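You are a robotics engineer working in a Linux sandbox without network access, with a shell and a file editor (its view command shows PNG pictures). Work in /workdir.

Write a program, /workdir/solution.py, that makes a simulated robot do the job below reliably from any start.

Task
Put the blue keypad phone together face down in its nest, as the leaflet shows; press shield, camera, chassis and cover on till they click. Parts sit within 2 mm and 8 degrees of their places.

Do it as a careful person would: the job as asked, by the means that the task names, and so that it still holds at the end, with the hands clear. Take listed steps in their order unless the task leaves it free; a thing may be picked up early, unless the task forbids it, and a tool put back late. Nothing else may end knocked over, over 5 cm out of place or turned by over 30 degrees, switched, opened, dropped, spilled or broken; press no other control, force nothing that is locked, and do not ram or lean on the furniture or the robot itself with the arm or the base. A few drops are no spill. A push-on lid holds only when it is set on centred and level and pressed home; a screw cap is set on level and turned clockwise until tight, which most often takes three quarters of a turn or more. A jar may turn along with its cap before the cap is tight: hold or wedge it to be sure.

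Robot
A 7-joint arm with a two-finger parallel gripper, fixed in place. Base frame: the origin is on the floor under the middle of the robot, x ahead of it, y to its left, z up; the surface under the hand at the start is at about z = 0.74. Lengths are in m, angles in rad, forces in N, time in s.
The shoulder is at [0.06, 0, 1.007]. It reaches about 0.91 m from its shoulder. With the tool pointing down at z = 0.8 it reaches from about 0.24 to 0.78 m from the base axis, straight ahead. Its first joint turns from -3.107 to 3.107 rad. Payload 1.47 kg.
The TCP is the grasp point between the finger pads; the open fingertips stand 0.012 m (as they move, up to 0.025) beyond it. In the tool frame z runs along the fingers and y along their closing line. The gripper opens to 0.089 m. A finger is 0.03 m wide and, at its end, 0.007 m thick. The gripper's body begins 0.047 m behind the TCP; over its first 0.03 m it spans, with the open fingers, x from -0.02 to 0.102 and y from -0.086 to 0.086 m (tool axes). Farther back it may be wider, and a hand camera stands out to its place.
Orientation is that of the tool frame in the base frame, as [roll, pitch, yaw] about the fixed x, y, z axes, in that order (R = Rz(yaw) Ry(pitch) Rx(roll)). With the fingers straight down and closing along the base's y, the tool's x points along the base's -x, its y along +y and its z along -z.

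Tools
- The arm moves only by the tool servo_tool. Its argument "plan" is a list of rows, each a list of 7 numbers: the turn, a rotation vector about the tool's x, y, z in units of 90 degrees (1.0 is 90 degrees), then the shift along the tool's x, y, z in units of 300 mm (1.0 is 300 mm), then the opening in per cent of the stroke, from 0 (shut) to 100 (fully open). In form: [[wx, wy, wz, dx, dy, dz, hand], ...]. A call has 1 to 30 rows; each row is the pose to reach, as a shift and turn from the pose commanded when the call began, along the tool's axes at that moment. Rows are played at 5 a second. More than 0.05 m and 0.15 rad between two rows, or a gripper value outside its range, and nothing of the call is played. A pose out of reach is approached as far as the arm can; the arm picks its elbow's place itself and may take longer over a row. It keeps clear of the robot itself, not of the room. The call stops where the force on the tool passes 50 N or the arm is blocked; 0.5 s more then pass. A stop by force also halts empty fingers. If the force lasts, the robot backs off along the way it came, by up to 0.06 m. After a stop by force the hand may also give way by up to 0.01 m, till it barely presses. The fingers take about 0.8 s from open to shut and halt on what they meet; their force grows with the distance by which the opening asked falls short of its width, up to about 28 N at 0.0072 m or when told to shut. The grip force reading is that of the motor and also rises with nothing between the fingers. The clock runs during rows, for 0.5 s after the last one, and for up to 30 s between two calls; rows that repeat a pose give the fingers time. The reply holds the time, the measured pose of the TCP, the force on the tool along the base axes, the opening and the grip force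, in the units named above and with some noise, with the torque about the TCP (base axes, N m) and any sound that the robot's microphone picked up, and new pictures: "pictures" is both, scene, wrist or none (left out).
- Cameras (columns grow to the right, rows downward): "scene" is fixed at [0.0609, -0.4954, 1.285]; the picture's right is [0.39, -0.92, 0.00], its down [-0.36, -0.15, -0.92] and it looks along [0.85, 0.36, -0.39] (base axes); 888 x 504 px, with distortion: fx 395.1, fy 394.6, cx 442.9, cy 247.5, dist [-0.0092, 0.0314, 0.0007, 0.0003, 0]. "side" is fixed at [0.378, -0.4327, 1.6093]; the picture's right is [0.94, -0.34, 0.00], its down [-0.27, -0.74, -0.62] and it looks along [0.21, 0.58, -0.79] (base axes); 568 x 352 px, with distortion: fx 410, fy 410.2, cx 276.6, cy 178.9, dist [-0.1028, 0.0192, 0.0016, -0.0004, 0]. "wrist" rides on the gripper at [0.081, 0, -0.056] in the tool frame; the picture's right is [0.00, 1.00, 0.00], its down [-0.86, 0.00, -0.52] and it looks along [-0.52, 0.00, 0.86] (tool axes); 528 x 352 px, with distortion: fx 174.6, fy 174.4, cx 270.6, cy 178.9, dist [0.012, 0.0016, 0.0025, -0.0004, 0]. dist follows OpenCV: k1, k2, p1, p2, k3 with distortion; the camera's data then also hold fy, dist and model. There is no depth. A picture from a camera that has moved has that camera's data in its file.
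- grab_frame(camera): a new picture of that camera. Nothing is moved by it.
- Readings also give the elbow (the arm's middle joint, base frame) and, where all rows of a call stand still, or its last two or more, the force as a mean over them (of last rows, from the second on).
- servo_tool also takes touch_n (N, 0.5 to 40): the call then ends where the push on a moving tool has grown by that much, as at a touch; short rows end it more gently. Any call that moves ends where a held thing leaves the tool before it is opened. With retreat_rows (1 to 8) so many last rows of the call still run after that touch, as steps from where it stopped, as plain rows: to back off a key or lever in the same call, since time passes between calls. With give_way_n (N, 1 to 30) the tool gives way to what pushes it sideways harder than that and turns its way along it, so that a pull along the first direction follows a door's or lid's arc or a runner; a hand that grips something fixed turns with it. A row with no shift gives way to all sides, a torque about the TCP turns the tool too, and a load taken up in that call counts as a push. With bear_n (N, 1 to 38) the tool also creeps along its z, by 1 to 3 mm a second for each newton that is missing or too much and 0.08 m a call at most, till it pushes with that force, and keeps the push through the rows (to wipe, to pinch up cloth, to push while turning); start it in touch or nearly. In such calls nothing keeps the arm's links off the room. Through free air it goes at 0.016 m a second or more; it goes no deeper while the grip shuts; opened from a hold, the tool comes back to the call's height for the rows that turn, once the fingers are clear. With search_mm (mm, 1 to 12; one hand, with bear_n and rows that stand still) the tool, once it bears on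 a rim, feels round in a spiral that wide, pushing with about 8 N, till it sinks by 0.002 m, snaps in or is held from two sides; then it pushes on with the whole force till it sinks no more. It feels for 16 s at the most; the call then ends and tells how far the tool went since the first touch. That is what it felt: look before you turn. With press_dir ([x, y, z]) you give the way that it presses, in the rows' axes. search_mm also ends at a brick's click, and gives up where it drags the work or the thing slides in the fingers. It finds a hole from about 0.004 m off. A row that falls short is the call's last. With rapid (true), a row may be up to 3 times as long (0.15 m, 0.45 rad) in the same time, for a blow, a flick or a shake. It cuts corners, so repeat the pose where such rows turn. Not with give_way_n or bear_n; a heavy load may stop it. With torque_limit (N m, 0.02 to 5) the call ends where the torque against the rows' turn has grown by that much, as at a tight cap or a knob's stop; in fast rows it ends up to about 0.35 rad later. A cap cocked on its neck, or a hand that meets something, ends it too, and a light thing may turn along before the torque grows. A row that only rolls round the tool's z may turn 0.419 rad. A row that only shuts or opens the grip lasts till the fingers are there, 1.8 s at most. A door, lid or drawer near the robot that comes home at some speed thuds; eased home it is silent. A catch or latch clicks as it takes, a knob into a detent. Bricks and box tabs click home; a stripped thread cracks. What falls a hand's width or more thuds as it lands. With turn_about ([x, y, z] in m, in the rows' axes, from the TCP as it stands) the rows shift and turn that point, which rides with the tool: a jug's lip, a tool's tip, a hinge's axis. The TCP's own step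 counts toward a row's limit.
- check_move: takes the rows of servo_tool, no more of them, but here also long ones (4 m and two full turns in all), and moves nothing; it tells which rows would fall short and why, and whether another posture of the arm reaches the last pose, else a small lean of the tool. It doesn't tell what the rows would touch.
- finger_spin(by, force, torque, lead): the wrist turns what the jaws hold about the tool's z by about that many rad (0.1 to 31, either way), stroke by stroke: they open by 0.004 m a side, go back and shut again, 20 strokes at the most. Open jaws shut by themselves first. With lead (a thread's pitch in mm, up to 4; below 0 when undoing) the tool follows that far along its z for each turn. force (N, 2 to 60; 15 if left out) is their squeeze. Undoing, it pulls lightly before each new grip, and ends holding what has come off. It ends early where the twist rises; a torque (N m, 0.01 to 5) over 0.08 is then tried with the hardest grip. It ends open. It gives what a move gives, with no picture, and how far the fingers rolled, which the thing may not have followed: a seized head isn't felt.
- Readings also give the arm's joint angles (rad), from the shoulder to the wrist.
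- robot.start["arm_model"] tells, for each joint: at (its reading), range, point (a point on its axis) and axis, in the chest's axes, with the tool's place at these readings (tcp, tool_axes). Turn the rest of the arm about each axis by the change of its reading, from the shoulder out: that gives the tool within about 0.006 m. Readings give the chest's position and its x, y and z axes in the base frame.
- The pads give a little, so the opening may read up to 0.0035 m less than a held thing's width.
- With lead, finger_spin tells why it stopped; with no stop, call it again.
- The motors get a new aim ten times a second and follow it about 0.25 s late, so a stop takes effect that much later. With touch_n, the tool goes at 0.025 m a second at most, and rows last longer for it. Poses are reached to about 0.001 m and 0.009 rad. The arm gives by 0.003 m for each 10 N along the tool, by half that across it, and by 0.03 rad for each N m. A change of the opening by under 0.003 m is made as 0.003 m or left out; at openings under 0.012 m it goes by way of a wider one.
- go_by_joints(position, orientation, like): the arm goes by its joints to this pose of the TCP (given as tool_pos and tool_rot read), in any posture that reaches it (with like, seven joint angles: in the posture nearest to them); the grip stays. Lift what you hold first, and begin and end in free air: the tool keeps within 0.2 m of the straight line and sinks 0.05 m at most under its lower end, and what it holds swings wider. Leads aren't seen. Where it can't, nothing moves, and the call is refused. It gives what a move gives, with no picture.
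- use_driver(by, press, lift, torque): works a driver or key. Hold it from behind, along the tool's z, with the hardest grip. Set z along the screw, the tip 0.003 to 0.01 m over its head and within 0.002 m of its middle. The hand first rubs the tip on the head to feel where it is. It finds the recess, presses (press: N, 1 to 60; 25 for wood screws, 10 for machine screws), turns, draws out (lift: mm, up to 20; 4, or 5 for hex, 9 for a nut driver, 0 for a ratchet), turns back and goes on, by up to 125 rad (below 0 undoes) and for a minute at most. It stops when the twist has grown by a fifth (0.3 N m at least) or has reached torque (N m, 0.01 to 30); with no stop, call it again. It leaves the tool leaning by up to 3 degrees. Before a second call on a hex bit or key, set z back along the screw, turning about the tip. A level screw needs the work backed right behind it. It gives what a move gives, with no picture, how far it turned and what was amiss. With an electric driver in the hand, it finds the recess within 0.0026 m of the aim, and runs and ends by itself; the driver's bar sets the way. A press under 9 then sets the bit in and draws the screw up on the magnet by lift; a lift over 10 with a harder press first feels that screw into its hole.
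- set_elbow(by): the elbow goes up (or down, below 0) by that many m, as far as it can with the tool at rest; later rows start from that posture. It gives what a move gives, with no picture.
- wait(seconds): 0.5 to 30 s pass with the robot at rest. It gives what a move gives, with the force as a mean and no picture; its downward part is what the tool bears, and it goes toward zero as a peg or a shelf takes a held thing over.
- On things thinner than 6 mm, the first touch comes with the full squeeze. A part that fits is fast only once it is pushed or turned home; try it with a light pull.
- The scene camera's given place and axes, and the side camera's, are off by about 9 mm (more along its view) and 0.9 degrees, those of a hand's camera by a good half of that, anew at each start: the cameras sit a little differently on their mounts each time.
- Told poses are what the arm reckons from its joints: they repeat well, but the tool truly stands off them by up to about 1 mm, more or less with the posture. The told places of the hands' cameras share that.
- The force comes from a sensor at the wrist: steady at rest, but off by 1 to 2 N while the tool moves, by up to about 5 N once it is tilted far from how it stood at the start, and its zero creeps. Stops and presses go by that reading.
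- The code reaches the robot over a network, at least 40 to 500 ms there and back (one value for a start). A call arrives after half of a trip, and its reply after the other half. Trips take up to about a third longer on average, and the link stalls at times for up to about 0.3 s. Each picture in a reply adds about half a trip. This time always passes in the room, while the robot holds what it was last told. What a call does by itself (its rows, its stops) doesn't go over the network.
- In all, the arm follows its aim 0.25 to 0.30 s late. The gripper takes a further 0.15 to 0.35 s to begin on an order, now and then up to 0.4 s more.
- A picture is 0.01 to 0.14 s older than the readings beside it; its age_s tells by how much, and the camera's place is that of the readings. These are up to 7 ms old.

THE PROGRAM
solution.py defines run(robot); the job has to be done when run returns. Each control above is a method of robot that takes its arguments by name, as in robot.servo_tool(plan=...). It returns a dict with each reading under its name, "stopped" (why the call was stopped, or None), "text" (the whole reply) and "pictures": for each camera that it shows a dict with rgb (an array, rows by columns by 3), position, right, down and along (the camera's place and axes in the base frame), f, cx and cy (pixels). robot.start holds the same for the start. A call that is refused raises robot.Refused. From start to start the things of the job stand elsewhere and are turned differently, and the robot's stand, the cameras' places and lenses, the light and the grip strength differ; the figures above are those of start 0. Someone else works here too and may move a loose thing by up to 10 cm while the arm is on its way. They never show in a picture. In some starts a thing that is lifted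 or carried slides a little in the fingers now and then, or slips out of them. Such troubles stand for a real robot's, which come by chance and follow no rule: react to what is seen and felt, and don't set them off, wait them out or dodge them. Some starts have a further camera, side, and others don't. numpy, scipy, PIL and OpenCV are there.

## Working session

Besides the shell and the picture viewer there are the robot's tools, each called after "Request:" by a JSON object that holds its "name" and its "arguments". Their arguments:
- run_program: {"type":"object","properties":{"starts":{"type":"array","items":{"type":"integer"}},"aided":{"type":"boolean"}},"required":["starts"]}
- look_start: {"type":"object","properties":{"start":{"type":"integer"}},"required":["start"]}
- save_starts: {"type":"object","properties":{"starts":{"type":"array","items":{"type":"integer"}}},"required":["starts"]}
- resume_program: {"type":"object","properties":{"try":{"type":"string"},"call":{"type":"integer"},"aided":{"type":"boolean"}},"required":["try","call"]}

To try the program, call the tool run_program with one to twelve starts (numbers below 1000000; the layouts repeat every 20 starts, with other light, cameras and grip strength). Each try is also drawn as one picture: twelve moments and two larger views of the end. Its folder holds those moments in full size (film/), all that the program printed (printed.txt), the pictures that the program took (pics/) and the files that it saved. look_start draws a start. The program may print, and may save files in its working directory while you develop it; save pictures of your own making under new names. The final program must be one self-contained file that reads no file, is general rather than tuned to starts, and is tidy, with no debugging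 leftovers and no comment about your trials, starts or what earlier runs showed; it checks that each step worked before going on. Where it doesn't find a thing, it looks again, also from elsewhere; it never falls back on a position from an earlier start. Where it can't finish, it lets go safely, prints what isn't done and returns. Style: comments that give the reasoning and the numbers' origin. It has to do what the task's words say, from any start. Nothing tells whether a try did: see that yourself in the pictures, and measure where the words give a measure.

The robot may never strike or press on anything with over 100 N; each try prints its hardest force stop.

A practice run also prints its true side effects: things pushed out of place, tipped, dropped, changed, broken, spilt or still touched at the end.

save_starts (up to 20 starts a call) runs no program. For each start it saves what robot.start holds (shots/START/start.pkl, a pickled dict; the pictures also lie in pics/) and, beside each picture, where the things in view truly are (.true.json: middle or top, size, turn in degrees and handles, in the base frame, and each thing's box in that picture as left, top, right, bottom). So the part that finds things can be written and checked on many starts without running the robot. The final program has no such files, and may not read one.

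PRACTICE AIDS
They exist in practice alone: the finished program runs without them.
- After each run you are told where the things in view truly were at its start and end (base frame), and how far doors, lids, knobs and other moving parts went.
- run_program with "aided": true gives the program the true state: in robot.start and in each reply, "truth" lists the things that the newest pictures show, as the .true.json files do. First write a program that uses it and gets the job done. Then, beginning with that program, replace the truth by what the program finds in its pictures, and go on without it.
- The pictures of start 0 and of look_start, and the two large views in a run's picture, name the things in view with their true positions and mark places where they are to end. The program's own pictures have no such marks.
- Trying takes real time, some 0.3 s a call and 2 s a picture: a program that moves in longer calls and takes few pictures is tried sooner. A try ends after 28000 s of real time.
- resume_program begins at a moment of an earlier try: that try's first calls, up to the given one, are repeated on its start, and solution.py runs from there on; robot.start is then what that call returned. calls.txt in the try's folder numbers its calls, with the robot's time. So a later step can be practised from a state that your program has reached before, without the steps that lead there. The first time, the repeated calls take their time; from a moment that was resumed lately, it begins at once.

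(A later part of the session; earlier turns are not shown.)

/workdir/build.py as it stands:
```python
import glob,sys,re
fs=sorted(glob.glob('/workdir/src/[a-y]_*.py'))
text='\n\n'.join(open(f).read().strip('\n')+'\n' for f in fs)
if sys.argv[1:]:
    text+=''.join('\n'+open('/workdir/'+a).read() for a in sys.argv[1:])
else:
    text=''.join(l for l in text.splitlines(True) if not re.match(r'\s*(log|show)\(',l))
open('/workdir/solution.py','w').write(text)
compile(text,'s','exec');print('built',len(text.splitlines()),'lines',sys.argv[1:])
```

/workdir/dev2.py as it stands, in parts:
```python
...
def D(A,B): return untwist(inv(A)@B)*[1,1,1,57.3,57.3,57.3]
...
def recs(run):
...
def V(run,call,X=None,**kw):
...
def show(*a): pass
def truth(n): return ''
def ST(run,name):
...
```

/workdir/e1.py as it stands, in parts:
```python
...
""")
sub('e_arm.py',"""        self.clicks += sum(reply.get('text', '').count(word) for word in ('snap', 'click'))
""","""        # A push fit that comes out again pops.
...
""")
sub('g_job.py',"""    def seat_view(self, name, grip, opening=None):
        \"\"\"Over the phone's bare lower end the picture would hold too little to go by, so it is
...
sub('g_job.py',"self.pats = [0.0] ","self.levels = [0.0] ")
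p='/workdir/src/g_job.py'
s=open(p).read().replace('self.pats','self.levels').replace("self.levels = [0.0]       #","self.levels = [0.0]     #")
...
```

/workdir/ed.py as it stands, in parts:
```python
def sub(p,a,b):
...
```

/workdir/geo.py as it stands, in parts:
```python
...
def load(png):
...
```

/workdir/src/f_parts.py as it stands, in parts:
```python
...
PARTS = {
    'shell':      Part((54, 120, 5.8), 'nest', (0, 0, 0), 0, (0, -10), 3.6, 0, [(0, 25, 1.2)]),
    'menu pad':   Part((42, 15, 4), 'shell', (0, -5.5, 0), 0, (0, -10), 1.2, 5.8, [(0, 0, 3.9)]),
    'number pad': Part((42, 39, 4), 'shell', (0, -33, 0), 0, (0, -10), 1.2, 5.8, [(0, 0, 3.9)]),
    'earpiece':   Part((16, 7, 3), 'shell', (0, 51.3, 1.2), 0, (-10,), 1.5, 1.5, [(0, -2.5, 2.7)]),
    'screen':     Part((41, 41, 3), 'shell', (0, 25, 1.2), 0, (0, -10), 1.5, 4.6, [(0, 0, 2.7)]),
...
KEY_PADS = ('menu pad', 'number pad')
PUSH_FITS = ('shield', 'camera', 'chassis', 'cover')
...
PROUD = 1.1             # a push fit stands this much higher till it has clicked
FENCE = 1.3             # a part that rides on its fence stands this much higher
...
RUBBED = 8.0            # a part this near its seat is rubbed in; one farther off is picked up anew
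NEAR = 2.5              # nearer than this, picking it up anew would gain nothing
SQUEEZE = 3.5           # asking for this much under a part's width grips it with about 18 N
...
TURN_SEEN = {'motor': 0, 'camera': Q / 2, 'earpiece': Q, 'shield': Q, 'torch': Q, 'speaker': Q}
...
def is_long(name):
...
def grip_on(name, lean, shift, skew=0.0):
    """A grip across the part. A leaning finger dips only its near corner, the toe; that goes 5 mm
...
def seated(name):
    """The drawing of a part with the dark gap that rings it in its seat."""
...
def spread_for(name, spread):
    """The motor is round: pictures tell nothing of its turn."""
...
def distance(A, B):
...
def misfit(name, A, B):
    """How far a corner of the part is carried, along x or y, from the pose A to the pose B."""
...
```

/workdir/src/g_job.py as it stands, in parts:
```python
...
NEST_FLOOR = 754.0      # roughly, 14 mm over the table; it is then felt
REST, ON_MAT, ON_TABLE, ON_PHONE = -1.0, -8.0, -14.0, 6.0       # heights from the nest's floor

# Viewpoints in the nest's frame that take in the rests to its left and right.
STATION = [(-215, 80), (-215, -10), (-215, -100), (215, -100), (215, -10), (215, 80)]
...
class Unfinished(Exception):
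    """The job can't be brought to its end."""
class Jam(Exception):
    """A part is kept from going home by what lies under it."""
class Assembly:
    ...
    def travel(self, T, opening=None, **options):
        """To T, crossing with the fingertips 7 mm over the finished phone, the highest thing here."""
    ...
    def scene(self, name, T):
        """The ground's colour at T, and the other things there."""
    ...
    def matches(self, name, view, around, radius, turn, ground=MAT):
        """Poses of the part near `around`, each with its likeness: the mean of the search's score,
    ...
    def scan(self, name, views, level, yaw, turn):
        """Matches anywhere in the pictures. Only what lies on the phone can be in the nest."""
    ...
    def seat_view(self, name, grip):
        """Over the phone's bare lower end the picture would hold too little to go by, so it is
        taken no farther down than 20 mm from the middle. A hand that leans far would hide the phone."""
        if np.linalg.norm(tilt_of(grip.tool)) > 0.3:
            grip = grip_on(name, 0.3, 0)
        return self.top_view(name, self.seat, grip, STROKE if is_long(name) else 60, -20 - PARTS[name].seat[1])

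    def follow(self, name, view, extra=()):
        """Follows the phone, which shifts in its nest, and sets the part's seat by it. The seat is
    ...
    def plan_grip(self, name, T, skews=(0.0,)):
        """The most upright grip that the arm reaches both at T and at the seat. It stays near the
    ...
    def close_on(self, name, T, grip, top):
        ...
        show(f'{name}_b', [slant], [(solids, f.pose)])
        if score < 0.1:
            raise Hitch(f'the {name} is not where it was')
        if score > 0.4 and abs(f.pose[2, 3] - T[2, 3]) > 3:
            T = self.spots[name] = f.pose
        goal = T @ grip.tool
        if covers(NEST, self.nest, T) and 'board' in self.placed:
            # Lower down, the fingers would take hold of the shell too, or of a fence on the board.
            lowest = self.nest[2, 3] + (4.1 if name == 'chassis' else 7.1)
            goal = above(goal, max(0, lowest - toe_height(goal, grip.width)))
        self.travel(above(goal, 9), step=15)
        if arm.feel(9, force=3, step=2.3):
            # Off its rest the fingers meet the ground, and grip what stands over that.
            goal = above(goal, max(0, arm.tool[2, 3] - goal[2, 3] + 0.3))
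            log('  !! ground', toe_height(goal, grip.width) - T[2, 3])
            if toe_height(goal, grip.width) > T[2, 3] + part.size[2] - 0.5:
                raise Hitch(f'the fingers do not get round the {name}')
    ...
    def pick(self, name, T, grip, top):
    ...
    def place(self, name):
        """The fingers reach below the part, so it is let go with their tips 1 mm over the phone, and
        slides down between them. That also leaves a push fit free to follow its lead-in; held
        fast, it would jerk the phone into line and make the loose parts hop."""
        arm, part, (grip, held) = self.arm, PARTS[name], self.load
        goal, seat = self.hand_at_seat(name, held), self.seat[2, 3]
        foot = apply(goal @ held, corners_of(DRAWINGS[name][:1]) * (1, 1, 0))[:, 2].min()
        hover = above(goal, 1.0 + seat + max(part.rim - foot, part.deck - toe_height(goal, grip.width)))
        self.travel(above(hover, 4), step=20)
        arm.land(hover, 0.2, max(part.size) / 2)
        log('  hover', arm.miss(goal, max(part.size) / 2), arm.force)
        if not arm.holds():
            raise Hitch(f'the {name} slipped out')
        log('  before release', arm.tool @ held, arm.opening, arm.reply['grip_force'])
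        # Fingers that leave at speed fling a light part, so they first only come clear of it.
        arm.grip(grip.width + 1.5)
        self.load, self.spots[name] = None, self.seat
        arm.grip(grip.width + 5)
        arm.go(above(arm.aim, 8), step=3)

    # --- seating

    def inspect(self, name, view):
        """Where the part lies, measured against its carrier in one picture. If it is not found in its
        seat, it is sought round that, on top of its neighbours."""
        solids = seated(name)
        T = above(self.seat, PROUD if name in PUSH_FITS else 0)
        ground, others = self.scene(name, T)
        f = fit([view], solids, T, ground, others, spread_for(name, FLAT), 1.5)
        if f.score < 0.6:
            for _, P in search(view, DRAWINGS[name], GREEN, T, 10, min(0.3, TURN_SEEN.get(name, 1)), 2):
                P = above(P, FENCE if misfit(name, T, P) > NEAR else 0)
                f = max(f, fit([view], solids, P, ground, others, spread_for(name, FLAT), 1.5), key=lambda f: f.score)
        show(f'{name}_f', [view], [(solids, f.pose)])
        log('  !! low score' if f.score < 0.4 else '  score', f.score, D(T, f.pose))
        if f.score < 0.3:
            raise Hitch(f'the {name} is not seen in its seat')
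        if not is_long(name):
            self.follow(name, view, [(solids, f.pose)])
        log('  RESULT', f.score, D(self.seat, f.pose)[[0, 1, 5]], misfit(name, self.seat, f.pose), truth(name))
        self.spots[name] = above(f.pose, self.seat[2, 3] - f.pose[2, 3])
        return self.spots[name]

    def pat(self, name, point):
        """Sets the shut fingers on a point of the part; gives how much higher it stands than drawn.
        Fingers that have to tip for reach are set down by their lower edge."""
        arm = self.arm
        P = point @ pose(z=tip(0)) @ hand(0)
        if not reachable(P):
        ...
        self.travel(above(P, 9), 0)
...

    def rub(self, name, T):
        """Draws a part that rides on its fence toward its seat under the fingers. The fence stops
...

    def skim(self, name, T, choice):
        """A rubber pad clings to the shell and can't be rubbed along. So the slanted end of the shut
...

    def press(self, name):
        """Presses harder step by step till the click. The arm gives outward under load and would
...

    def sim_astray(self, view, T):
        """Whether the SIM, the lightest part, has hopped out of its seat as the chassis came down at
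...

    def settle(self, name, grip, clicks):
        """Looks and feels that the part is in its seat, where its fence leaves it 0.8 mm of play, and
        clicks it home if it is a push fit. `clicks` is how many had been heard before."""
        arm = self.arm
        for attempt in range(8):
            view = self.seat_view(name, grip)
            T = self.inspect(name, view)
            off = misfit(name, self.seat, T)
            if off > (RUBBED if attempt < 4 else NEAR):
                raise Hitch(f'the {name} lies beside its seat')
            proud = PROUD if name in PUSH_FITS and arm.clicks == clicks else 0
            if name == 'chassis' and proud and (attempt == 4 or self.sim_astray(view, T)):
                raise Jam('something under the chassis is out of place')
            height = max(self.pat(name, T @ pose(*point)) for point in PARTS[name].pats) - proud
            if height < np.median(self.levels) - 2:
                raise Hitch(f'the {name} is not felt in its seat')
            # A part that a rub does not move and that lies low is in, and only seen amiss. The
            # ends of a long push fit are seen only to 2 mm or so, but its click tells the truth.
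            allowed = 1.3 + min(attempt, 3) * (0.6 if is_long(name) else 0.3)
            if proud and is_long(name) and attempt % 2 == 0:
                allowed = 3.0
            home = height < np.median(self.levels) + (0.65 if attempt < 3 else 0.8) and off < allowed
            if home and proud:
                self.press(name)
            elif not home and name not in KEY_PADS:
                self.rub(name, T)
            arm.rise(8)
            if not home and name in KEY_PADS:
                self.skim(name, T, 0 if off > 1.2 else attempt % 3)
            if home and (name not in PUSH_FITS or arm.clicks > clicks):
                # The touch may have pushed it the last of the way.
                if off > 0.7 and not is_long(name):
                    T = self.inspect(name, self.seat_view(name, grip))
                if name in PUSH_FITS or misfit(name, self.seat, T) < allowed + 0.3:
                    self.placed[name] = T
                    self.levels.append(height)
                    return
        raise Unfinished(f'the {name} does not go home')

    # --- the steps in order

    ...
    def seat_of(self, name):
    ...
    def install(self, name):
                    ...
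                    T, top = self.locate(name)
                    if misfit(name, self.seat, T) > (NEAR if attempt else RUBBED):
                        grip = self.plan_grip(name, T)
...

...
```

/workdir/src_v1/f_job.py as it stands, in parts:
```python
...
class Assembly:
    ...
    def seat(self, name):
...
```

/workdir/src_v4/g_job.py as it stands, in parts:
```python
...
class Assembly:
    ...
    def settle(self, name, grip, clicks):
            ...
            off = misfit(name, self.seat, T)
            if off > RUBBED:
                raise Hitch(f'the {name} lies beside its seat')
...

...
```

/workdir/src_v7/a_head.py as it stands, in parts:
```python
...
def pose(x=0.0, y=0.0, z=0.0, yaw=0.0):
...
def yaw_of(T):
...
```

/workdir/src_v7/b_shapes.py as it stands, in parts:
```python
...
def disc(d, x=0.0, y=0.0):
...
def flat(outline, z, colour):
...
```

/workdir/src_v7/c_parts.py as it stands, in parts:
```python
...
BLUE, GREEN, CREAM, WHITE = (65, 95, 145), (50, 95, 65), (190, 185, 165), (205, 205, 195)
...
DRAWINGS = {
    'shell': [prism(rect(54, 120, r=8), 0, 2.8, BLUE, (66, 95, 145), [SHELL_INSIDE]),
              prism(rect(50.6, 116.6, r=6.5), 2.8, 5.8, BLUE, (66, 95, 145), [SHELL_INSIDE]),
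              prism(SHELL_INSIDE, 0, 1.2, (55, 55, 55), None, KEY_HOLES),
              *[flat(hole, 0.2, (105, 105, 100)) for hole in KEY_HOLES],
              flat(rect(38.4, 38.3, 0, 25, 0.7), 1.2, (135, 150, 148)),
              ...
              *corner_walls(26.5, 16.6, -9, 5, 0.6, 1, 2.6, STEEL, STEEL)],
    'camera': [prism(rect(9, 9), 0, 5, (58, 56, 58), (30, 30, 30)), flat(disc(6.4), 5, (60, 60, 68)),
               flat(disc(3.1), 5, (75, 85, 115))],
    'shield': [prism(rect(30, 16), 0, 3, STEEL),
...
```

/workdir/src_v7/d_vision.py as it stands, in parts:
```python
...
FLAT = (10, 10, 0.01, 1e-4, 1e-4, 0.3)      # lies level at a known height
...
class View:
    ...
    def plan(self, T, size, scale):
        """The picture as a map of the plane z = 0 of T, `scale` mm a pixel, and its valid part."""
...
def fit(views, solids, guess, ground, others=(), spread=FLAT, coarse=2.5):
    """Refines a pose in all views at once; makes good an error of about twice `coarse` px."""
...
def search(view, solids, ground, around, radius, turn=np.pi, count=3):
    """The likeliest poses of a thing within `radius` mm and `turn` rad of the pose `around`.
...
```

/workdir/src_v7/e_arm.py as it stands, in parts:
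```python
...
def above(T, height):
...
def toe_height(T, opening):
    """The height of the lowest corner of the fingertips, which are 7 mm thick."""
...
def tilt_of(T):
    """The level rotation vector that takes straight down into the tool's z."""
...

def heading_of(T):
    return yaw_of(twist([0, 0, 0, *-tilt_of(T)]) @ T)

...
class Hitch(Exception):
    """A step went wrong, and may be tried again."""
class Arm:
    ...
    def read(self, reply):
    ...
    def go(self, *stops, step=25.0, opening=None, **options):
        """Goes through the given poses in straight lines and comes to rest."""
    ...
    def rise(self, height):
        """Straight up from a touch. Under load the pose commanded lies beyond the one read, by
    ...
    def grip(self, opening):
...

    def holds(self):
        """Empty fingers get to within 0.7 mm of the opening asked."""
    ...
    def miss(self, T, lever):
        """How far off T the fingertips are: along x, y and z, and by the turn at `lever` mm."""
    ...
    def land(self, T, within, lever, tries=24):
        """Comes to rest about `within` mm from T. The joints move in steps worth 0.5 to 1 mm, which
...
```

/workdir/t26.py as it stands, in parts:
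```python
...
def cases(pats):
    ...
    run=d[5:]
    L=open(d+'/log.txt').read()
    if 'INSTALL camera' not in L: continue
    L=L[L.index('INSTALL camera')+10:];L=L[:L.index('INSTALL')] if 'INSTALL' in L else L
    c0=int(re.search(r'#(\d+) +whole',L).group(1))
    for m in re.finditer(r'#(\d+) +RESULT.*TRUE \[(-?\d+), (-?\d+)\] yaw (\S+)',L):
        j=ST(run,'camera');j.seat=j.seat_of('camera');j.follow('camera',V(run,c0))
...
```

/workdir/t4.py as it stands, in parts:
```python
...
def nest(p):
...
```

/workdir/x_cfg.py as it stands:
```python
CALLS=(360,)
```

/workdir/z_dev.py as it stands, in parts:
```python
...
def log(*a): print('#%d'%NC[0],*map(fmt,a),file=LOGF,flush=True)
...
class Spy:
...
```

View /workdir/v/b.png

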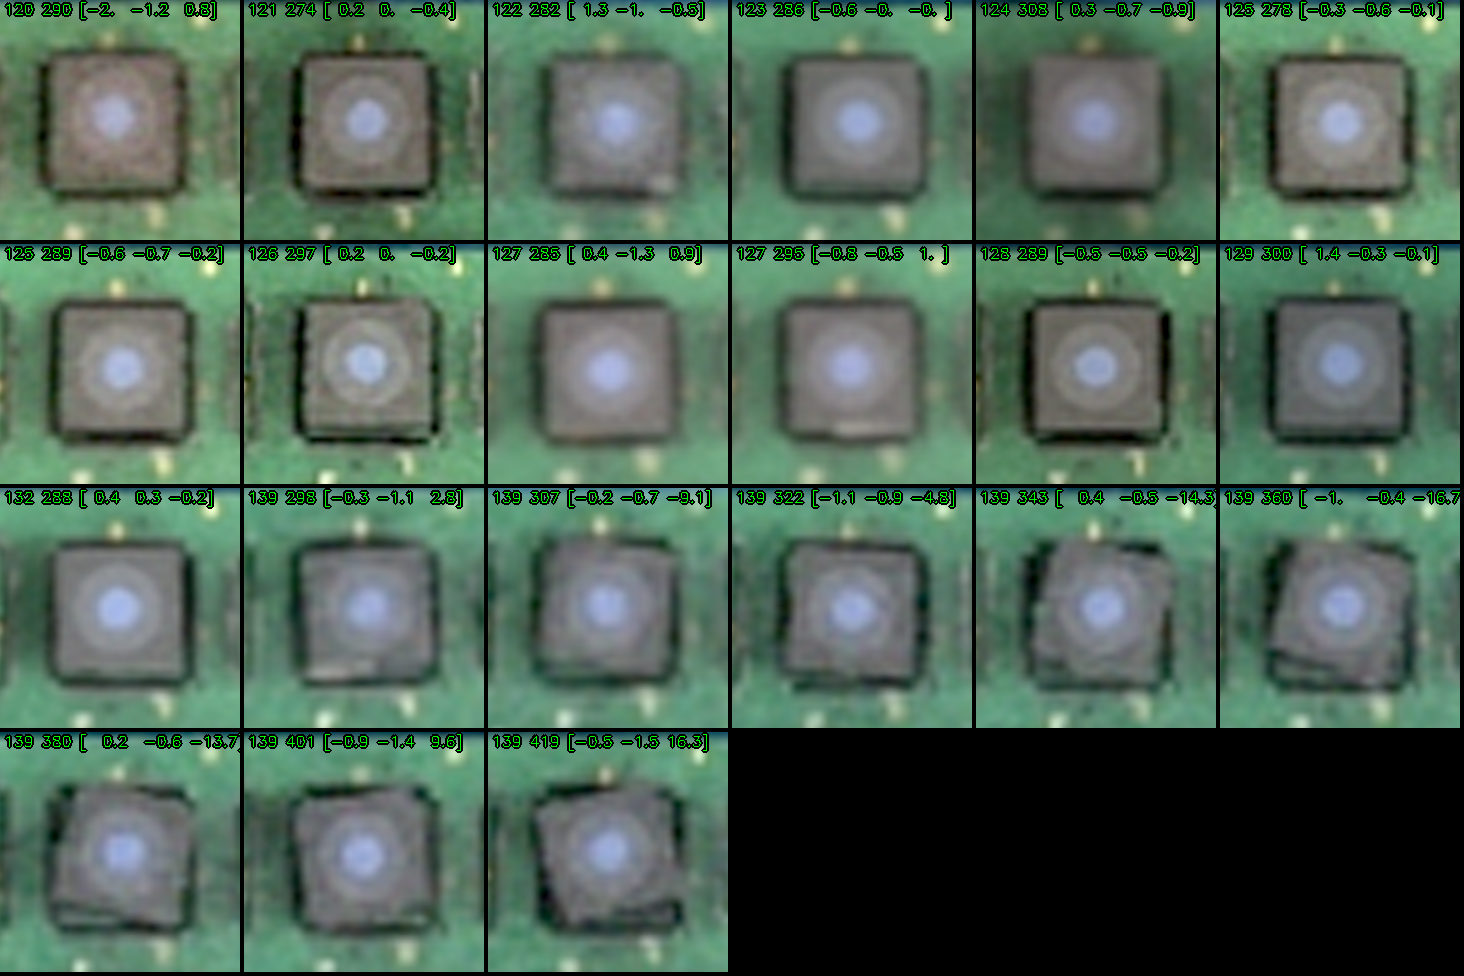

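```bash
cd /workdir
cat > x_cam.py <<'E'
def run(robot):
    robot=Spy(robot)
    job=Assembly(robot);arm=job.arm;n='camera'
    s=pickle.load(open('/workdir/runs/049_start139/states.pkl','rb'))[n]
    job.__dict__.update(s['job']);arm.mount,arm.mount_error=s['arm']['mount'],s['arm']['mount_error']
    job.seat=job.seat_of(n);grip=grip_on(n,0.25,0)
    def see():
        T=job.inspect(n,job.seat_view(n,grip));T[:3,:3]=job.seat[:3,:3];return T
    for op in OPS:
        T=see();log('OP',op)
        if op=='pinch':
            P=job.seat@grip.tool;P=above(P,job.nest[2,3]+7.1-toe_height(P,9))
            job.travel(above(P,6),17);arm.land(P,0.2,5)
            arm.grip(9-SQUEEZE);log('pinched',arm.opening,arm.force);arm.grip(10.5);arm.grip(14);arm.go(above(arm.aim,8),step=3)
            continue
        if op=='Q': job.pat(n,T@pose(0,0,4.2))
        if op=='0': job.pat('x',T@pose(0,0,4.2))
        log('tilt',np.linalg.norm(tilt_of(arm.aim)))
        job.press(n);arm.rise(8)
        if arm.clicks: break
    see()
    print(''.join(l[:110].rstrip()+'\n' for l in open('log.txt') if any(k in l for k in ('RESULT','PAT','OP','pinch','STOP','CLICK','snap','press 38','tilt 0.'))))
E
echo "OPS=('Q','0','pinch','Q','0')" > x_cfg.py; python build.py z_dev.py x_cfg.py x_cam.py
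```

```text
built 1472 lines ['z_dev.py', 'x_cfg.py', 'x_cam.py']
```

Request:
{"name": "resume_program", "arguments": {"try": "049_start139", "call": 297, "aided": true}}

```text
start 139: the program ran to its end; ended at 711 s after 65 calls; force stops 0; side effects: none; picture: runs/050_start139/film.png
truly, at the start (base frame, m): blue front shell middle [0.265, 0.547, 0.756], turned -61.0 degrees; white number pad middle [0.621, 0.41, 0.755], turned -45.0 degrees; green menu pad middle [0.466, 0.353, 0.755], turned -45.0 degrees; long green board middle [0.179, 0.7, 0.754], turned -61.0 degrees; small screen module middle [0.568, 0.463, 0.754], turned -45.0 degrees; white torch module middle [0.59, 0.332, 0.755], turned -45.0 degrees; coin motor middle [0.627, 0.296, 0.755], turned -45.0 degrees; ringer speaker middle [0.519, 0.3, 0.755], turned -45.0 degrees; yellow sim card middle [0.57, 0.25, 0.753], turned -45.0 degrees; small grey battery middle [0.377, 0.619, 0.756], turned -61.0 degrees; steel board shield middle [0.676, 0.356, 0.755], turned -45.0 degrees; rear chassis middle [0.222, 0.623, 0.757], turned -61.0 degrees; blue battery cover middle [0.313, 0.732, 0.756], turned 29.0 degrees; module rest middle [0.574, 0.356, 0.746], turned -45.0 degrees
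truly, at the end (base frame, m): blue front shell middle [0.489, 0.556, 0.757], turned -45.0 degrees; white number pad middle [0.465, 0.532, 0.756], turned -45.0 degrees; green menu pad middle [0.485, 0.552, 0.756], turned -45.0 degrees; long green board middle [0.489, 0.556, 0.76], turned -45.0 degrees; small screen module middle [0.507, 0.574, 0.757], turned -45.0 degrees; white torch module middle [0.59, 0.332, 0.755], turned -45.0 degrees; coin motor middle [0.627, 0.296, 0.755], turned -45.0 degrees; ringer speaker middle [0.519, 0.3, 0.755], turned -45.0 degrees; yellow sim card middle [0.57, 0.25, 0.753], turned -45.0 degrees; small grey battery middle [0.377, 0.619, 0.756], turned -61.0 degrees; steel board shield middle [0.508, 0.575, 0.761], turned -44.0 degrees; square camera middle [0.522, 0.589, 0.762], turned -46.0 degrees; rear chassis middle [0.222, 0.623, 0.757], turned -61.0 degrees; blue battery cover middle [0.313, 0.732, 0.756], turned 29.0 degrees; module rest middle [0.574, 0.356, 0.746], turned -45.0 degrees; housing rest middle [0.27, 0.65, 0.746], turned -61.0 degrees
#2   RESULT 0.64 [ 0.18 -0.61  6.04] 1.11 TRUE [522, 588] yaw -42.0 tilt 0 z [761, 765]
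#2 OP Q
#7   PAT 1.33 -0.14 [-0.5  0.9  1.8]
#7 tilt 0.18
#14   press 38 -1.30 [-5.6 -6.2 37.8]
#14   CLICK False
#17   RESULT 0.65 [-0.41 -0.37  9.3 ] 1.20 TRUE [522, 589] yaw -27.0 tilt 0 z [761, 765]
#17 OP 0
#27   PAT 0.77 -0.14 [-0.2  0.9  1.5]
#27 tilt 0.15
#34   press 38 -1.30 [-6.4 -7.2 36.9]
#34   CLICK False
#37   RESULT 0.65 [ 0.14 -0.18 14.58] 1.46 TRUE [522, 588] yaw -28.0 tilt 0 z [761, 765]
#37 OP pinch
#49 pinched 8.70 [-1.3 -0.6  6.7]
#54   RESULT 0.61 [-0.05 -0.09  2.23] 0.27 TRUE [523, 589] yaw -45.0 tilt 0 z [761, 765]
#54 OP Q
#60   PAT 1.21 -0.14 [-0.2  1.3  1.5]
#60 tilt 0.18
#62    TEXT ['heard: snap']
#62   CLICK True
#65   RESULT 0.64 [ -7.66  -7.83 -17.14] 9.35 TRUE [522, 589] yaw -46.0 tilt 0 z [759, 764]
```

```bash
cd /workdir && for d in runs/049*; do echo $d $(grep -h "grip camera" $d/log.txt | tail -1) $(awk '/INSTALL camera/{p=1} p&&/RESULT/{print;exit}' $d/log.txt); done | cut -c1-170; cat > t27.py <<'E'
exec(open('dev2.py').read())
import re
def log(*a): pass
from collections import defaultdict
A=defaultdict(list)
for d in sorted(glob.glob('runs/049_start1[23][0279]')+glob.glob('runs/047_start11[03]')+glob.glob('runs/038_start10[13]')):
    run=d[5:];full=open(d+'/log.txt').read()
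    S=pickle.load(open(d+'/states.pkl','rb'))
    for name in PARTS:
        if name not in S: continue
        L=full[full.index('#%d #### INSTALL %s'%(S[name]['call'],name))+20:];L=re.split('INSTALL|recheck',L)[0]
        j=ST(run,name);j.seat=j.seat_of(name)
        m=re.search(r'#(\d+) +whole',L)
        if m: j.follow(name,V(run,int(m.group(1))))
        for m in list(re.finditer(r'#(\d+) +RESULT',L))[:2]:
            v=V(run,int(m.group(1)));T=above(j.seat,PROUD*(name in PUSH_FITS));g,o=j.scene(name,T)
            f=fit([v],seated(name),T,g,o,spread_for(name,FLAT),1.5)
            for s,Pp in search(v,DRAWINGS[name],GREEN,T,10,min(0.3,TURN_SEEN.get(name,1)),2):
                far=misfit(name,T,Pp)>NEAR
                h=fit([v],seated(name),above(Pp,FENCE*far),g,o,spread_for(name,FLAT),1.5)
                A[name,misfit(name,f.pose,h.pose)>2].append((s,h.score,h.score-f.score))
for k,a in sorted(A.items()):
    a=np.array(a);print(k,len(a),a.min(0),a.max(0))
E
python t27.py
```

```text
runs/049_start120 #271 grip camera 0 5 0.00 #290 RESULT 0.68 [-0.58 0.02 0.86] 0.64 TRUE [686, 96] yaw -90.0 tilt 0 z [761, 765]
runs/049_start121 #257 grip camera 0 5 0.00 #274 RESULT 0.56 [ 0.12 -0.46 1.25] 0.56 TRUE [522, 518] yaw -45.0 tilt 0 z [761, 765]
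runs/049_start122 #267 grip camera 0 5 0.00 #282 RESULT 0.70 [ 0.49 -0.47 -0.67] 0.54 TRUE [685, 96] yaw -90.0 tilt 0 z [761, 765]
runs/049_start123 #265 grip camera 0 5 0.00 #286 RESULT 0.71 [ 0.4 -0.46 0.19] 0.47 TRUE [685, 97] yaw -90.0 tilt 0 z [761, 765]
runs/049_start124 #279 grip camera 0 5 0.00 #308 RESULT 0.61 [ 0.01 -0.33 -0.5 ] 0.37 TRUE [452, 588] yaw -46.0 tilt 0 z [761, 765]
runs/049_start125 #259 grip camera 0 5 0.00 #278 RESULT 0.74 [-0.05 -0.68 0.51] 0.72 TRUE [685, 47] yaw -90.0 tilt 0 z [761, 765]
runs/049_start126 #281 grip camera 0 5 0.00 #297 RESULT 0.69 [ 0.09 -0.08 -0.13] 0.10 TRUE [487, 553] yaw -45.0 tilt 0 z [761, 765]
runs/049_start127 #263 grip camera 0 5 0.00 #285 RESULT 0.64 [-0.09 -0.82 2.05] 0.98 TRUE [557, 482] yaw -44.0 tilt 0 z [761, 765]
runs/049_start128 #273 grip camera 0 5 0.00 #289 RESULT 0.74 [-0.04 -0.46 0.37] 0.49 TRUE [685, -3] yaw -90.0 tilt 0 z [761, 765]
runs/049_start129 #277 grip camera 0 5 0.00 #300 RESULT 0.74 [-0.13 -0.23 -0.06] 0.24 TRUE [685, -104] yaw -90.0 tilt 0 z [761, 765]
runs/049_start132 #267 grip camera 0 5 0.00 #288 RESULT 0.67 [-0.09 -0.49 0.47] 0.53 TRUE [451, 589] yaw -45.0 tilt 0 z [761, 765]
runs/049_start139 #280 grip camera 0.25 0 0.00 #298 RESULT 0.65 [ 0.31 -0.33 11.51] 1.32 TRUE [522, 588] yaw -42.0 tilt 0 z [761, 765]
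('SIM', False) 11 [ 0.77  0.8  -0.  ] [0.84 0.87 0.  ]
('SIM', True) 11 [ 0.39  0.28 -0.55] [ 0.42  0.41 -0.44]
('battery', False) 9 [0.79 0.79 0.  ] [0.83 0.89 0.  ]
('board', False) 11 [0.45 0.67 0.  ] [0.51 0.77 0.  ]
('camera', False) 15 [ 0.14  0.64 -0.02] [0.39 0.75 0.05]
('camera', True) 15 [ 0.08  0.05 -0.6 ] [0.34 0.76 0.11]
('chassis', False) 9 [0.48 0.57 0.  ] [0.52 0.63 0.  ]
('cover', False) 10 [0.37 0.55 0.  ] [0.45 0.68 0.  ]
('earpiece', False) 18 [ 0.34  0.74 -0.01] [0.68 0.93 0.01]
('earpiece', True) 14 [ 0.31  0.26 -0.58] [ 0.38  0.42 -0.48]
('menu pad', False) 10 [ 0.57  0.91 -0.  ] [0.63 0.94 0.  ]
('menu pad', True) 14 [ 0.23  0.07 -0.86] [ 0.35  0.29 -0.51]
('motor', False) 17 [ 0.12  0.2  -0.72] [0.79 0.93 0.01]
('motor', True) 3 [ 0.14  0.08 -0.85] [ 0.16  0.11 -0.81]
('number pad', False) 12 [0.73 0.93 0.  ] [0.79 0.97 0.  ]
('screen', False) 15 [ 0.69  0.85 -0.01] [0.78 0.96 0.  ]
('screen', True) 1 [-0.02  0.08 -0.77] [-0.02  0.08 -0.77]
('shell', False) 10 [ 0.37  0.57 -0.09] [0.41 0.69 0.  ]
('shield', False) 11 [ 0.76  0.81 -0.  ] [0.85 0.87 0.  ]
('shield', True) 11 [ 0.16  0.07 -0.75] [ 0.34  0.56 -0.3 ]
('speaker', False) 10 [ 0.58  0.87 -0.  ] [0.67 0.91 0.  ]
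('speaker', True) 10 [ 0.18  0.21 -0.68] [ 0.21  0.35 -0.55]
('torch', False) 11 [ 0.64  0.87 -0.01] [0.7  0.98 0.  ]
('torch', True) 11 [ 0.22  0.11 -0.87] [ 0.3   0.44 -0.49]
```

```bash
cd /workdir && cat > t28.py <<'E'
exec(open('dev2.py').read())
C=pickle.load(open('/tmp/cam.pkl','rb'))
R=[]
for run,c,j,v,tr in C:
    T=above(j.seat,1.1);lens=DRAWINGS['camera'][1:];g=DRAWINGS['camera'][0].top
    f=fit([v],lens,T,g,(),spread_for('motor',FLAT),1.5)
    alt=[(s,fit([v],lens,P_,g,(),spread_for('motor',FLAT),1.5)) for s,P_ in search(v,lens,g,T,10,0,3)]
    c0=min(k for k in recs(run) if k>j.call);v0=V(run,c0)
    e=fit([v0],lens,T,g,(),spread_for('motor',FLAT),1.5)
    ea=[(s,fit([v0],lens,P_,g,(),spread_for('motor',FLAT),1.5).score) for s,P_ in search(v0,lens,g,T,10,0,2)]
    R.append([f.score,*D(T,f.pose)[:2],alt[0][0],distance(alt[0][1].pose,f.pose),max(a[1].score for a in alt if distance(a[1].pose,f.pose)>1),e.score,max(a[1] for a in ea),*tr[:2]])
R=np.array(R);print(len(R));print(R.min(0));print(R.mean(0));print(R.max(0));print(R.std(0))
E
python t28.py
```

```text
47
[ 0.53 -0.46 -0.57  0.32  0.   -0.23 -0.05  0.09 -1.98 -2.21]
[ 0.62  0.08 -0.21  0.43  0.01  0.22  0.05  0.29  0.04 -0.47]
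[0.71 0.7  0.22 0.54 0.04 0.46 0.19 0.52 2.58 0.7 ]
[0.04 0.23 0.2  0.05 0.01 0.12 0.06 0.13 0.83 0.54]
```

```bash
cd /workdir && cat > t29.py <<'E'
exec(open('dev2.py').read())
C=pickle.load(open('/tmp/cam.pkl','rb'))
S=[]
for run,c,j,v,tr in C:
    if '139' in run: continue
    T=above(j.seat,1.1);lens=DRAWINGS['camera'][1:];g=DRAWINGS['camera'][0].top
    f=fit([v],lens,T,g,(),spread_for('motor',FLAT),1.5)
    im,_=v.plan(f.pose@pose(z=5),(16.2,16.2),0.2)
    y,x=np.mgrid[-40:41,-40:41]*0.2;r=np.hypot(x,y)
    S.append(im/im[(r>3.8)&(abs(x)<3.6)&(abs(y)<3.6)].mean(0)*g)
S=np.mean(S,0)
for a in np.arange(0,4.4,0.4): print(round(a,1),S[(r>=a)&(r<a+.4)].mean(0).round())
print(S[40,::2,1].round());print(S[::2,40,1].round())
E
python t29.py
```

```text
0.0 [ 95. 105. 153.]
0.4 [ 95. 105. 151.]
0.8 [ 95. 102. 141.]
1.2 [ 87.  91. 120.]
1.6 [77. 79. 97.]
2.0 [75. 75. 86.]
2.4 [75. 74. 82.]
2.8 [72. 70. 76.]
3.2 [64. 62. 66.]
3.6 [59. 57. 59.]
4.0 [57. 56. 57.]
[ 52.  51.  50.  51.  48.  40.  26.  16.  26.  44.  54.  58.  66.  72.  74.  75.  83.  97. 103. 104. 105. 105. 105.  98.  85.  77.  75.  74.  67.  60.  57.  49.  30.  25.  39.  53.  59.  58.  55.
  54.  54.]
[ 85.  83.  80.  79.  83.  87.  79.  49.  26.  40.  55.  57.  66.  73.  74.  74.  82.  97. 105. 105. 105. 105. 105.  98.  84.  77.  75.  74.  67.  59.  59.  58.  45.  26.  24.  43.  64.  75.  78.
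  82.  86.]
```

```bash
cd /workdir && cat > /tmp/e.py <<'E'
import sys;sys.path.insert(0,'/workdir')
from ed import sub
G='g_job.py'
sub('c_parts.py','''flat(disc(6.4), 5, (60, 60, 68)),
               flat(disc(3.1), 5, (75, 85, 115))],''','''flat(disc(6.4), 5, (75, 75, 83)),
               flat(disc(2.9), 5, (96, 106, 153))],''')
sub(G,'''        # Fingers that leave at speed fling a light part, so they first only come clear of it.
        arm.grip(grip.width + 1.5)
        self.load, self.spots[name] = None, self.seat
        arm.grip(grip.width + 5)
        arm.go(above(arm.aim, 8), step=3)
''','''        self.load, self.spots[name] = None, self.seat
        arm.let_go(grip.width)
''')
sub('e_arm.py','''    def holds(self):''','''    def let_go(self, width):
        """Fingers that leave at speed fling a light part, so they first only come clear of it."""
        self.grip(width + 1.5)
        self.grip(width + 5)
        self.go(above(self.aim, 8), step=3)

    def holds(self):''')
s=open('/workdir/src/g_job.py').read()
a=s.index('    def inspect(');b=s.index('    def pat(')
s=s[:a]+'''    def inspect(self, name, view):
        """Where the part lies, measured against its carrier in one picture. If it is not found in its
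        seat, it is sought round that, on top of its neighbours."""
        T = above(self.seat, PROUD if name in PUSH_FITS else 0)
        solids, (ground, others), spread = seated(name), self.scene(name, T), spread_for(name, FLAT)
        pattern, backdrop = DRAWINGS[name], GREEN
        if name == 'camera':
            # Its dark edges are lost in its dark fence; only its round lens stands out.
            body, *solids = DRAWINGS[name]
            pattern, ground, backdrop, others, spread = solids, body.top, body.top, [], spread_for('motor', FLAT)
        f = fit([view], solids, T, ground, others, spread, 1.5)
        if f.score < 0.6:
            for _, P in search(view, pattern, backdrop, T, 10, spread[5], 2):
                P = above(P, FENCE if misfit(name, T, P) > NEAR else 0)
                f = max(f, fit([view], solids, P, ground, others, spread, 1.5), key=lambda f: f.score)
        show(f'{name}_f', [view], [(solids, f.pose)])
        log('  !! low score' if f.score < 0.4 else '  score', f.score, D(T, f.pose))
        if f.score < 0.3:
            raise Hitch(f'the {name} is not seen in its seat')
        if not is_long(name):
            self.follow(name, view, [(seated(name), f.pose)])
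        log('  RESULT', f.score, D(self.seat, f.pose)[[0, 1, 5]], misfit(name, self.seat, f.pose), truth(name))
        self.spots[name] = above(f.pose, self.seat[2, 3] - f.pose[2, 3])
        return self.spots[name]

'''+s[b:]
a=s.index('    def settle(');b=s.index('    # --- the steps in order')
s=s[:a]+'''    def settle(self, name, grip, clicks):
        """Looks and feels that the part is in its seat, where its fence leaves it 0.8 mm of play, and
        clicks it home if it is a push fit. `clicks` is how many had been heard before."""
        arm, level = self.arm, np.median(self.levels)
        for attempt in range(8):
            view = self.seat_view(name, grip)
            T = self.inspect(name, view)
            off = misfit(name, self.seat, T)
            proud = PROUD if name in PUSH_FITS and arm.clicks == clicks else 0
            if off > (RUBBED if attempt < (2 if proud else 4) else NEAR):
                self.pick(name, T, self.plan_grip(name, T) or grip, view)
                raise Hitch(f'the {name} lay beside its seat')
            if name == 'chassis' and proud and (attempt == 4 or self.sim_astray(view, T)):
                raise Jam('something under the chassis is out of place')

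            # A part that a rub does not move and that lies low is in, and only seen amiss. The
            # ends of a long push fit are seen only to 2 mm or so, but its click tells the truth.
            allowed = 1.3 + min(attempt, 3) * (0.6 if is_long(name) else 0.3)
            if proud and is_long(name) and attempt % 2 == 0:
                allowed = 3.0
            if name == 'camera' and proud and off < allowed and (attempt or lean_of(grip.tool) > 0.1):
                self.square(grip)
            height = max(self.pat(name, T @ pose(*point)) for point in PARTS[name].pats) - proud
            if height < level - 2:
                raise Hitch(f'the {name} is not felt in its seat')
            home = height < level + (0.65 if attempt < 3 else 0.8) and off < allowed
            if home and proud:
                self.press(name)
            elif not home and name not in KEY_PADS:
                self.rub(name, T)
            arm.rise(8)
            if not home and name in KEY_PADS:
                self.skim(name, T, 0 if off > 1.2 else attempt % 3)

            if home and (name not in PUSH_FITS or arm.clicks > clicks):
                # The touch may have pushed it the last of the way.
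                if off > 0.7 and not is_long(name):
                    T = self.inspect(name, self.seat_view(name, grip))
                if name in PUSH_FITS or misfit(name, self.seat, T) < allowed + 0.3:
                    self.placed[name] = T
                    self.levels.append(height)
                    return
        raise Unfinished(f'the {name} does not go home')

'''+s[b:]
open('/workdir/src/g_job.py','w').write(s)
sub(G,'''    def press(self, name):''','''    def square(self, grip):
        """The camera clicks only if it lies square to about 2 degrees, which no picture tells; from a
        leaning hand it falls less true than that. Fingers that close on it where it lies square it."""
        arm, P = self.arm, self.seat @ grip.tool
        P = above(P, self.nest[2, 3] + OVER_FENCES - toe_height(P, grip.width))
        self.travel(above(P, 6), grip.width + 8)
        arm.land(P, 0.2, 5)
        log('  !! square', arm.force, arm.miss(P, 5))
        arm.grip(grip.width - SQUEEZE)
        log('  squared', arm.opening, arm.force)
        arm.let_go(grip.width)

    def press(self):''')
sub(G,"self.press(name)","self.press()")
sub(G,"def rub(self, name, T)","def rub(self, T)")
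sub(G,"self.rub(name, T)","self.rub(T)")
sub(G,"(4.1 if name == 'chassis' else 7.1)","(OVER_SHELL if name == 'chassis' else OVER_FENCES)")
sub(G,'''# heights from the nest's floor
''','''# heights from the nest's floor
OVER_SHELL, OVER_FENCES = 4.1, 7.1      # there fingertips clear the shell's outer wall, and the board's fences
''')
sub(G,"if np.linalg.norm(tilt_of(grip.tool)) > 0.3:","if lean_of(grip.tool) > 0.3:")
sub('e_arm.py','''def heading_of(T):''','''def lean_of(T):
    return np.linalg.norm(tilt_of(T))


def heading_of(T):''')
sub(G,"> (NEAR if attempt else RUBBED):","> RUBBED:")
E
python /tmp/e.py && python t28.py; cat > t30.py <<'E'
exec(open('dev2.py').read())
import re
def log(*a): pass
for d in sorted(glob.glob('runs/049*')):
    run=d[5:];L=open(d+'/log.txt').read()
    m=re.search(r'#(\d+) == camera (\S+)',L);j=ST(run,'camera');T=j.spots['camera']
    new=max(j.matches('camera',V(run,int(m.group(1))),T,12,0.3),key=lambda m:m[0])
    s=re.search(r'#(\d+) +spot camera (\S+).*next (\S+)',L);c=int(s.group(1))
    vs=[V(run,k) for k in sorted(k for k in recs(run) if k<=c)[-6:]]
    F=j.scan('camera',vs,REST,yaw_of(j.nest),0.5)
    print(run,m.group(2),'%.2f'%new[0],'spot',s.group(2),s.group(3),'%.2f %.2f'%(max(f[0] for f in F if distance(f[2],T)<5),max(f[0] for f in F if distance(f[2],T)>10)))
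E
python t30.py
```

```text
049_start120 0.80 0.83 spot 0.85 0.54 0.88 0.52
049_start121 0.83 0.86 spot 0.87 0.56 0.89 0.53
049_start122 0.82 0.85 spot 0.85 0.57 0.84 0.54
049_start123 0.85 0.88 spot 0.84 0.62 0.86 0.60
049_start124 0.83 0.85 spot 0.86 0.61 0.84 0.57
049_start125 0.77 0.80 spot 0.83 0.57 0.87 0.55
049_start126 0.78 0.82 spot 0.83 0.47 0.87 0.47
049_start127 0.81 0.84 spot 0.84 0.56 0.85 0.54
049_start128 0.75 0.79 spot 0.83 0.67 0.87 0.63
049_start129 0.83 0.85 spot 0.88 0.61 0.89 0.57
049_start132 0.79 0.82 spot 0.86 0.49 0.89 0.48
049_start139 0.74 0.78 spot 0.86 0.56 0.89 0.55Traceback (most recent call last):
  File "/workdir/t28.py", line 11, in <module>
    R.append([f.score,*D(T,f.pose)[:2],alt[0][0],distance(alt[0][1].pose,f.pose),max(a[1].score for a in alt if distance(a[1].pose,f.pose)>1),e.score,max(a[1] for a in ea),*tr[:2]])
                                                                                 ~~~^^^^^^^^^^^^^^^^^^^^^^^^^^^^^^^^^^^^^^^^^^^^^^^^^^^^^^^^^
ValueError: max() iterable argument is empty
```

```bash
cd /workdir && ls && cat build.py && wc -l src/*.py && cat t28.py
```

```text
X012.npy
X14.npy
b2.py
bias.py
build.py
cmp.py
dev.py
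dev2.py
dp.py
dr.py
e1.py
e2.py
ed.py
first.py
geo.py
lib0.py
mont.py
nests.pkl
o3.txt
old_vision.py
pics
r1.py
r2.py
r3.py
r4.py
refine.py
runs
shots
sl.py
sm.sh
solution.py
src
src_v1
src_v2
src_v3
src_v4
src_v5
src_v6
src_v7
st.py
start0
survey.py
survey2.py
t1.py
t10.py
t11.py
t12.py
t13.py
t14.py
t15.py
t16.py
t17.py
t18.py
t19.py
t2.py
t20.py
t21.py
t22.py
t23.py
t24.py
t25.py
t26.py
t27.py
t28.py
t29.py
t3.py
t30.py
t4.py
t5.py
t6.py
t7.py
t8.py
t9.py
v
x_cam.py
x_cfg.py
x_deep.py
x_depth.py
x_drop.py
x_exp.py
x_jolt.py
x_jolt2.py
x_land.py
x_null.py
x_off.py
x_peek.py
x_probe.py
x_rub.py
x_skim.py
z_dev.py
z_names.py
import glob,sys,re
fs=sorted(glob.glob('/workdir/src/[a-y]_*.py'))
text='\n\n'.join(open(f).read().strip('\n')+'\n' for f in fs)
if sys.argv[1:]:
    text+=''.join('\n'+open('/workdir/'+a).read() for a in sys.argv[1:])
else:
    text=''.join(l for l in text.splitlines(True) if not re.match(r'\s*(log|show)\(',l))
open('/workdir/solution.py','w').write(text)
compile(text,'s','exec');print('built',len(text.splitlines()),'lines',sys.argv[1:])
   51 src/a_head.py
   38 src/b_shapes.py
   90 src/c_parts.py
  249 src/d_vision.py
  207 src/e_arm.py
  100 src/f_parts.py
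  648 src/g_job.py
 1383 total
exec(open('dev2.py').read())
C=pickle.load(open('/tmp/cam.pkl','rb'))
R=[]
for run,c,j,v,tr in C:
    T=above(j.seat,1.1);lens=DRAWINGS['camera'][1:];g=DRAWINGS['camera'][0].top
    f=fit([v],lens,T,g,(),spread_for('motor',FLAT),1.5)
    alt=[(s,fit([v],lens,P_,g,(),spread_for('motor',FLAT),1.5)) for s,P_ in search(v,lens,g,T,10,0,3)]
    c0=min(k for k in recs(run) if k>j.call);v0=V(run,c0)
    e=fit([v0],lens,T,g,(),spread_for('motor',FLAT),1.5)
    ea=[(s,fit([v0],lens,P_,g,(),spread_for('motor',FLAT),1.5).score) for s,P_ in search(v0,lens,g,T,10,0,2)]
    R.append([f.score,*D(T,f.pose)[:2],alt[0][0],distance(alt[0][1].pose,f.pose),max(a[1].score for a in alt if distance(a[1].pose,f.pose)>1),e.score,max(a[1] for a in ea),*tr[:2]])
R=np.array(R);print(len(R));print(R.min(0));print(R.mean(0));print(R.max(0));print(R.std(0))
```

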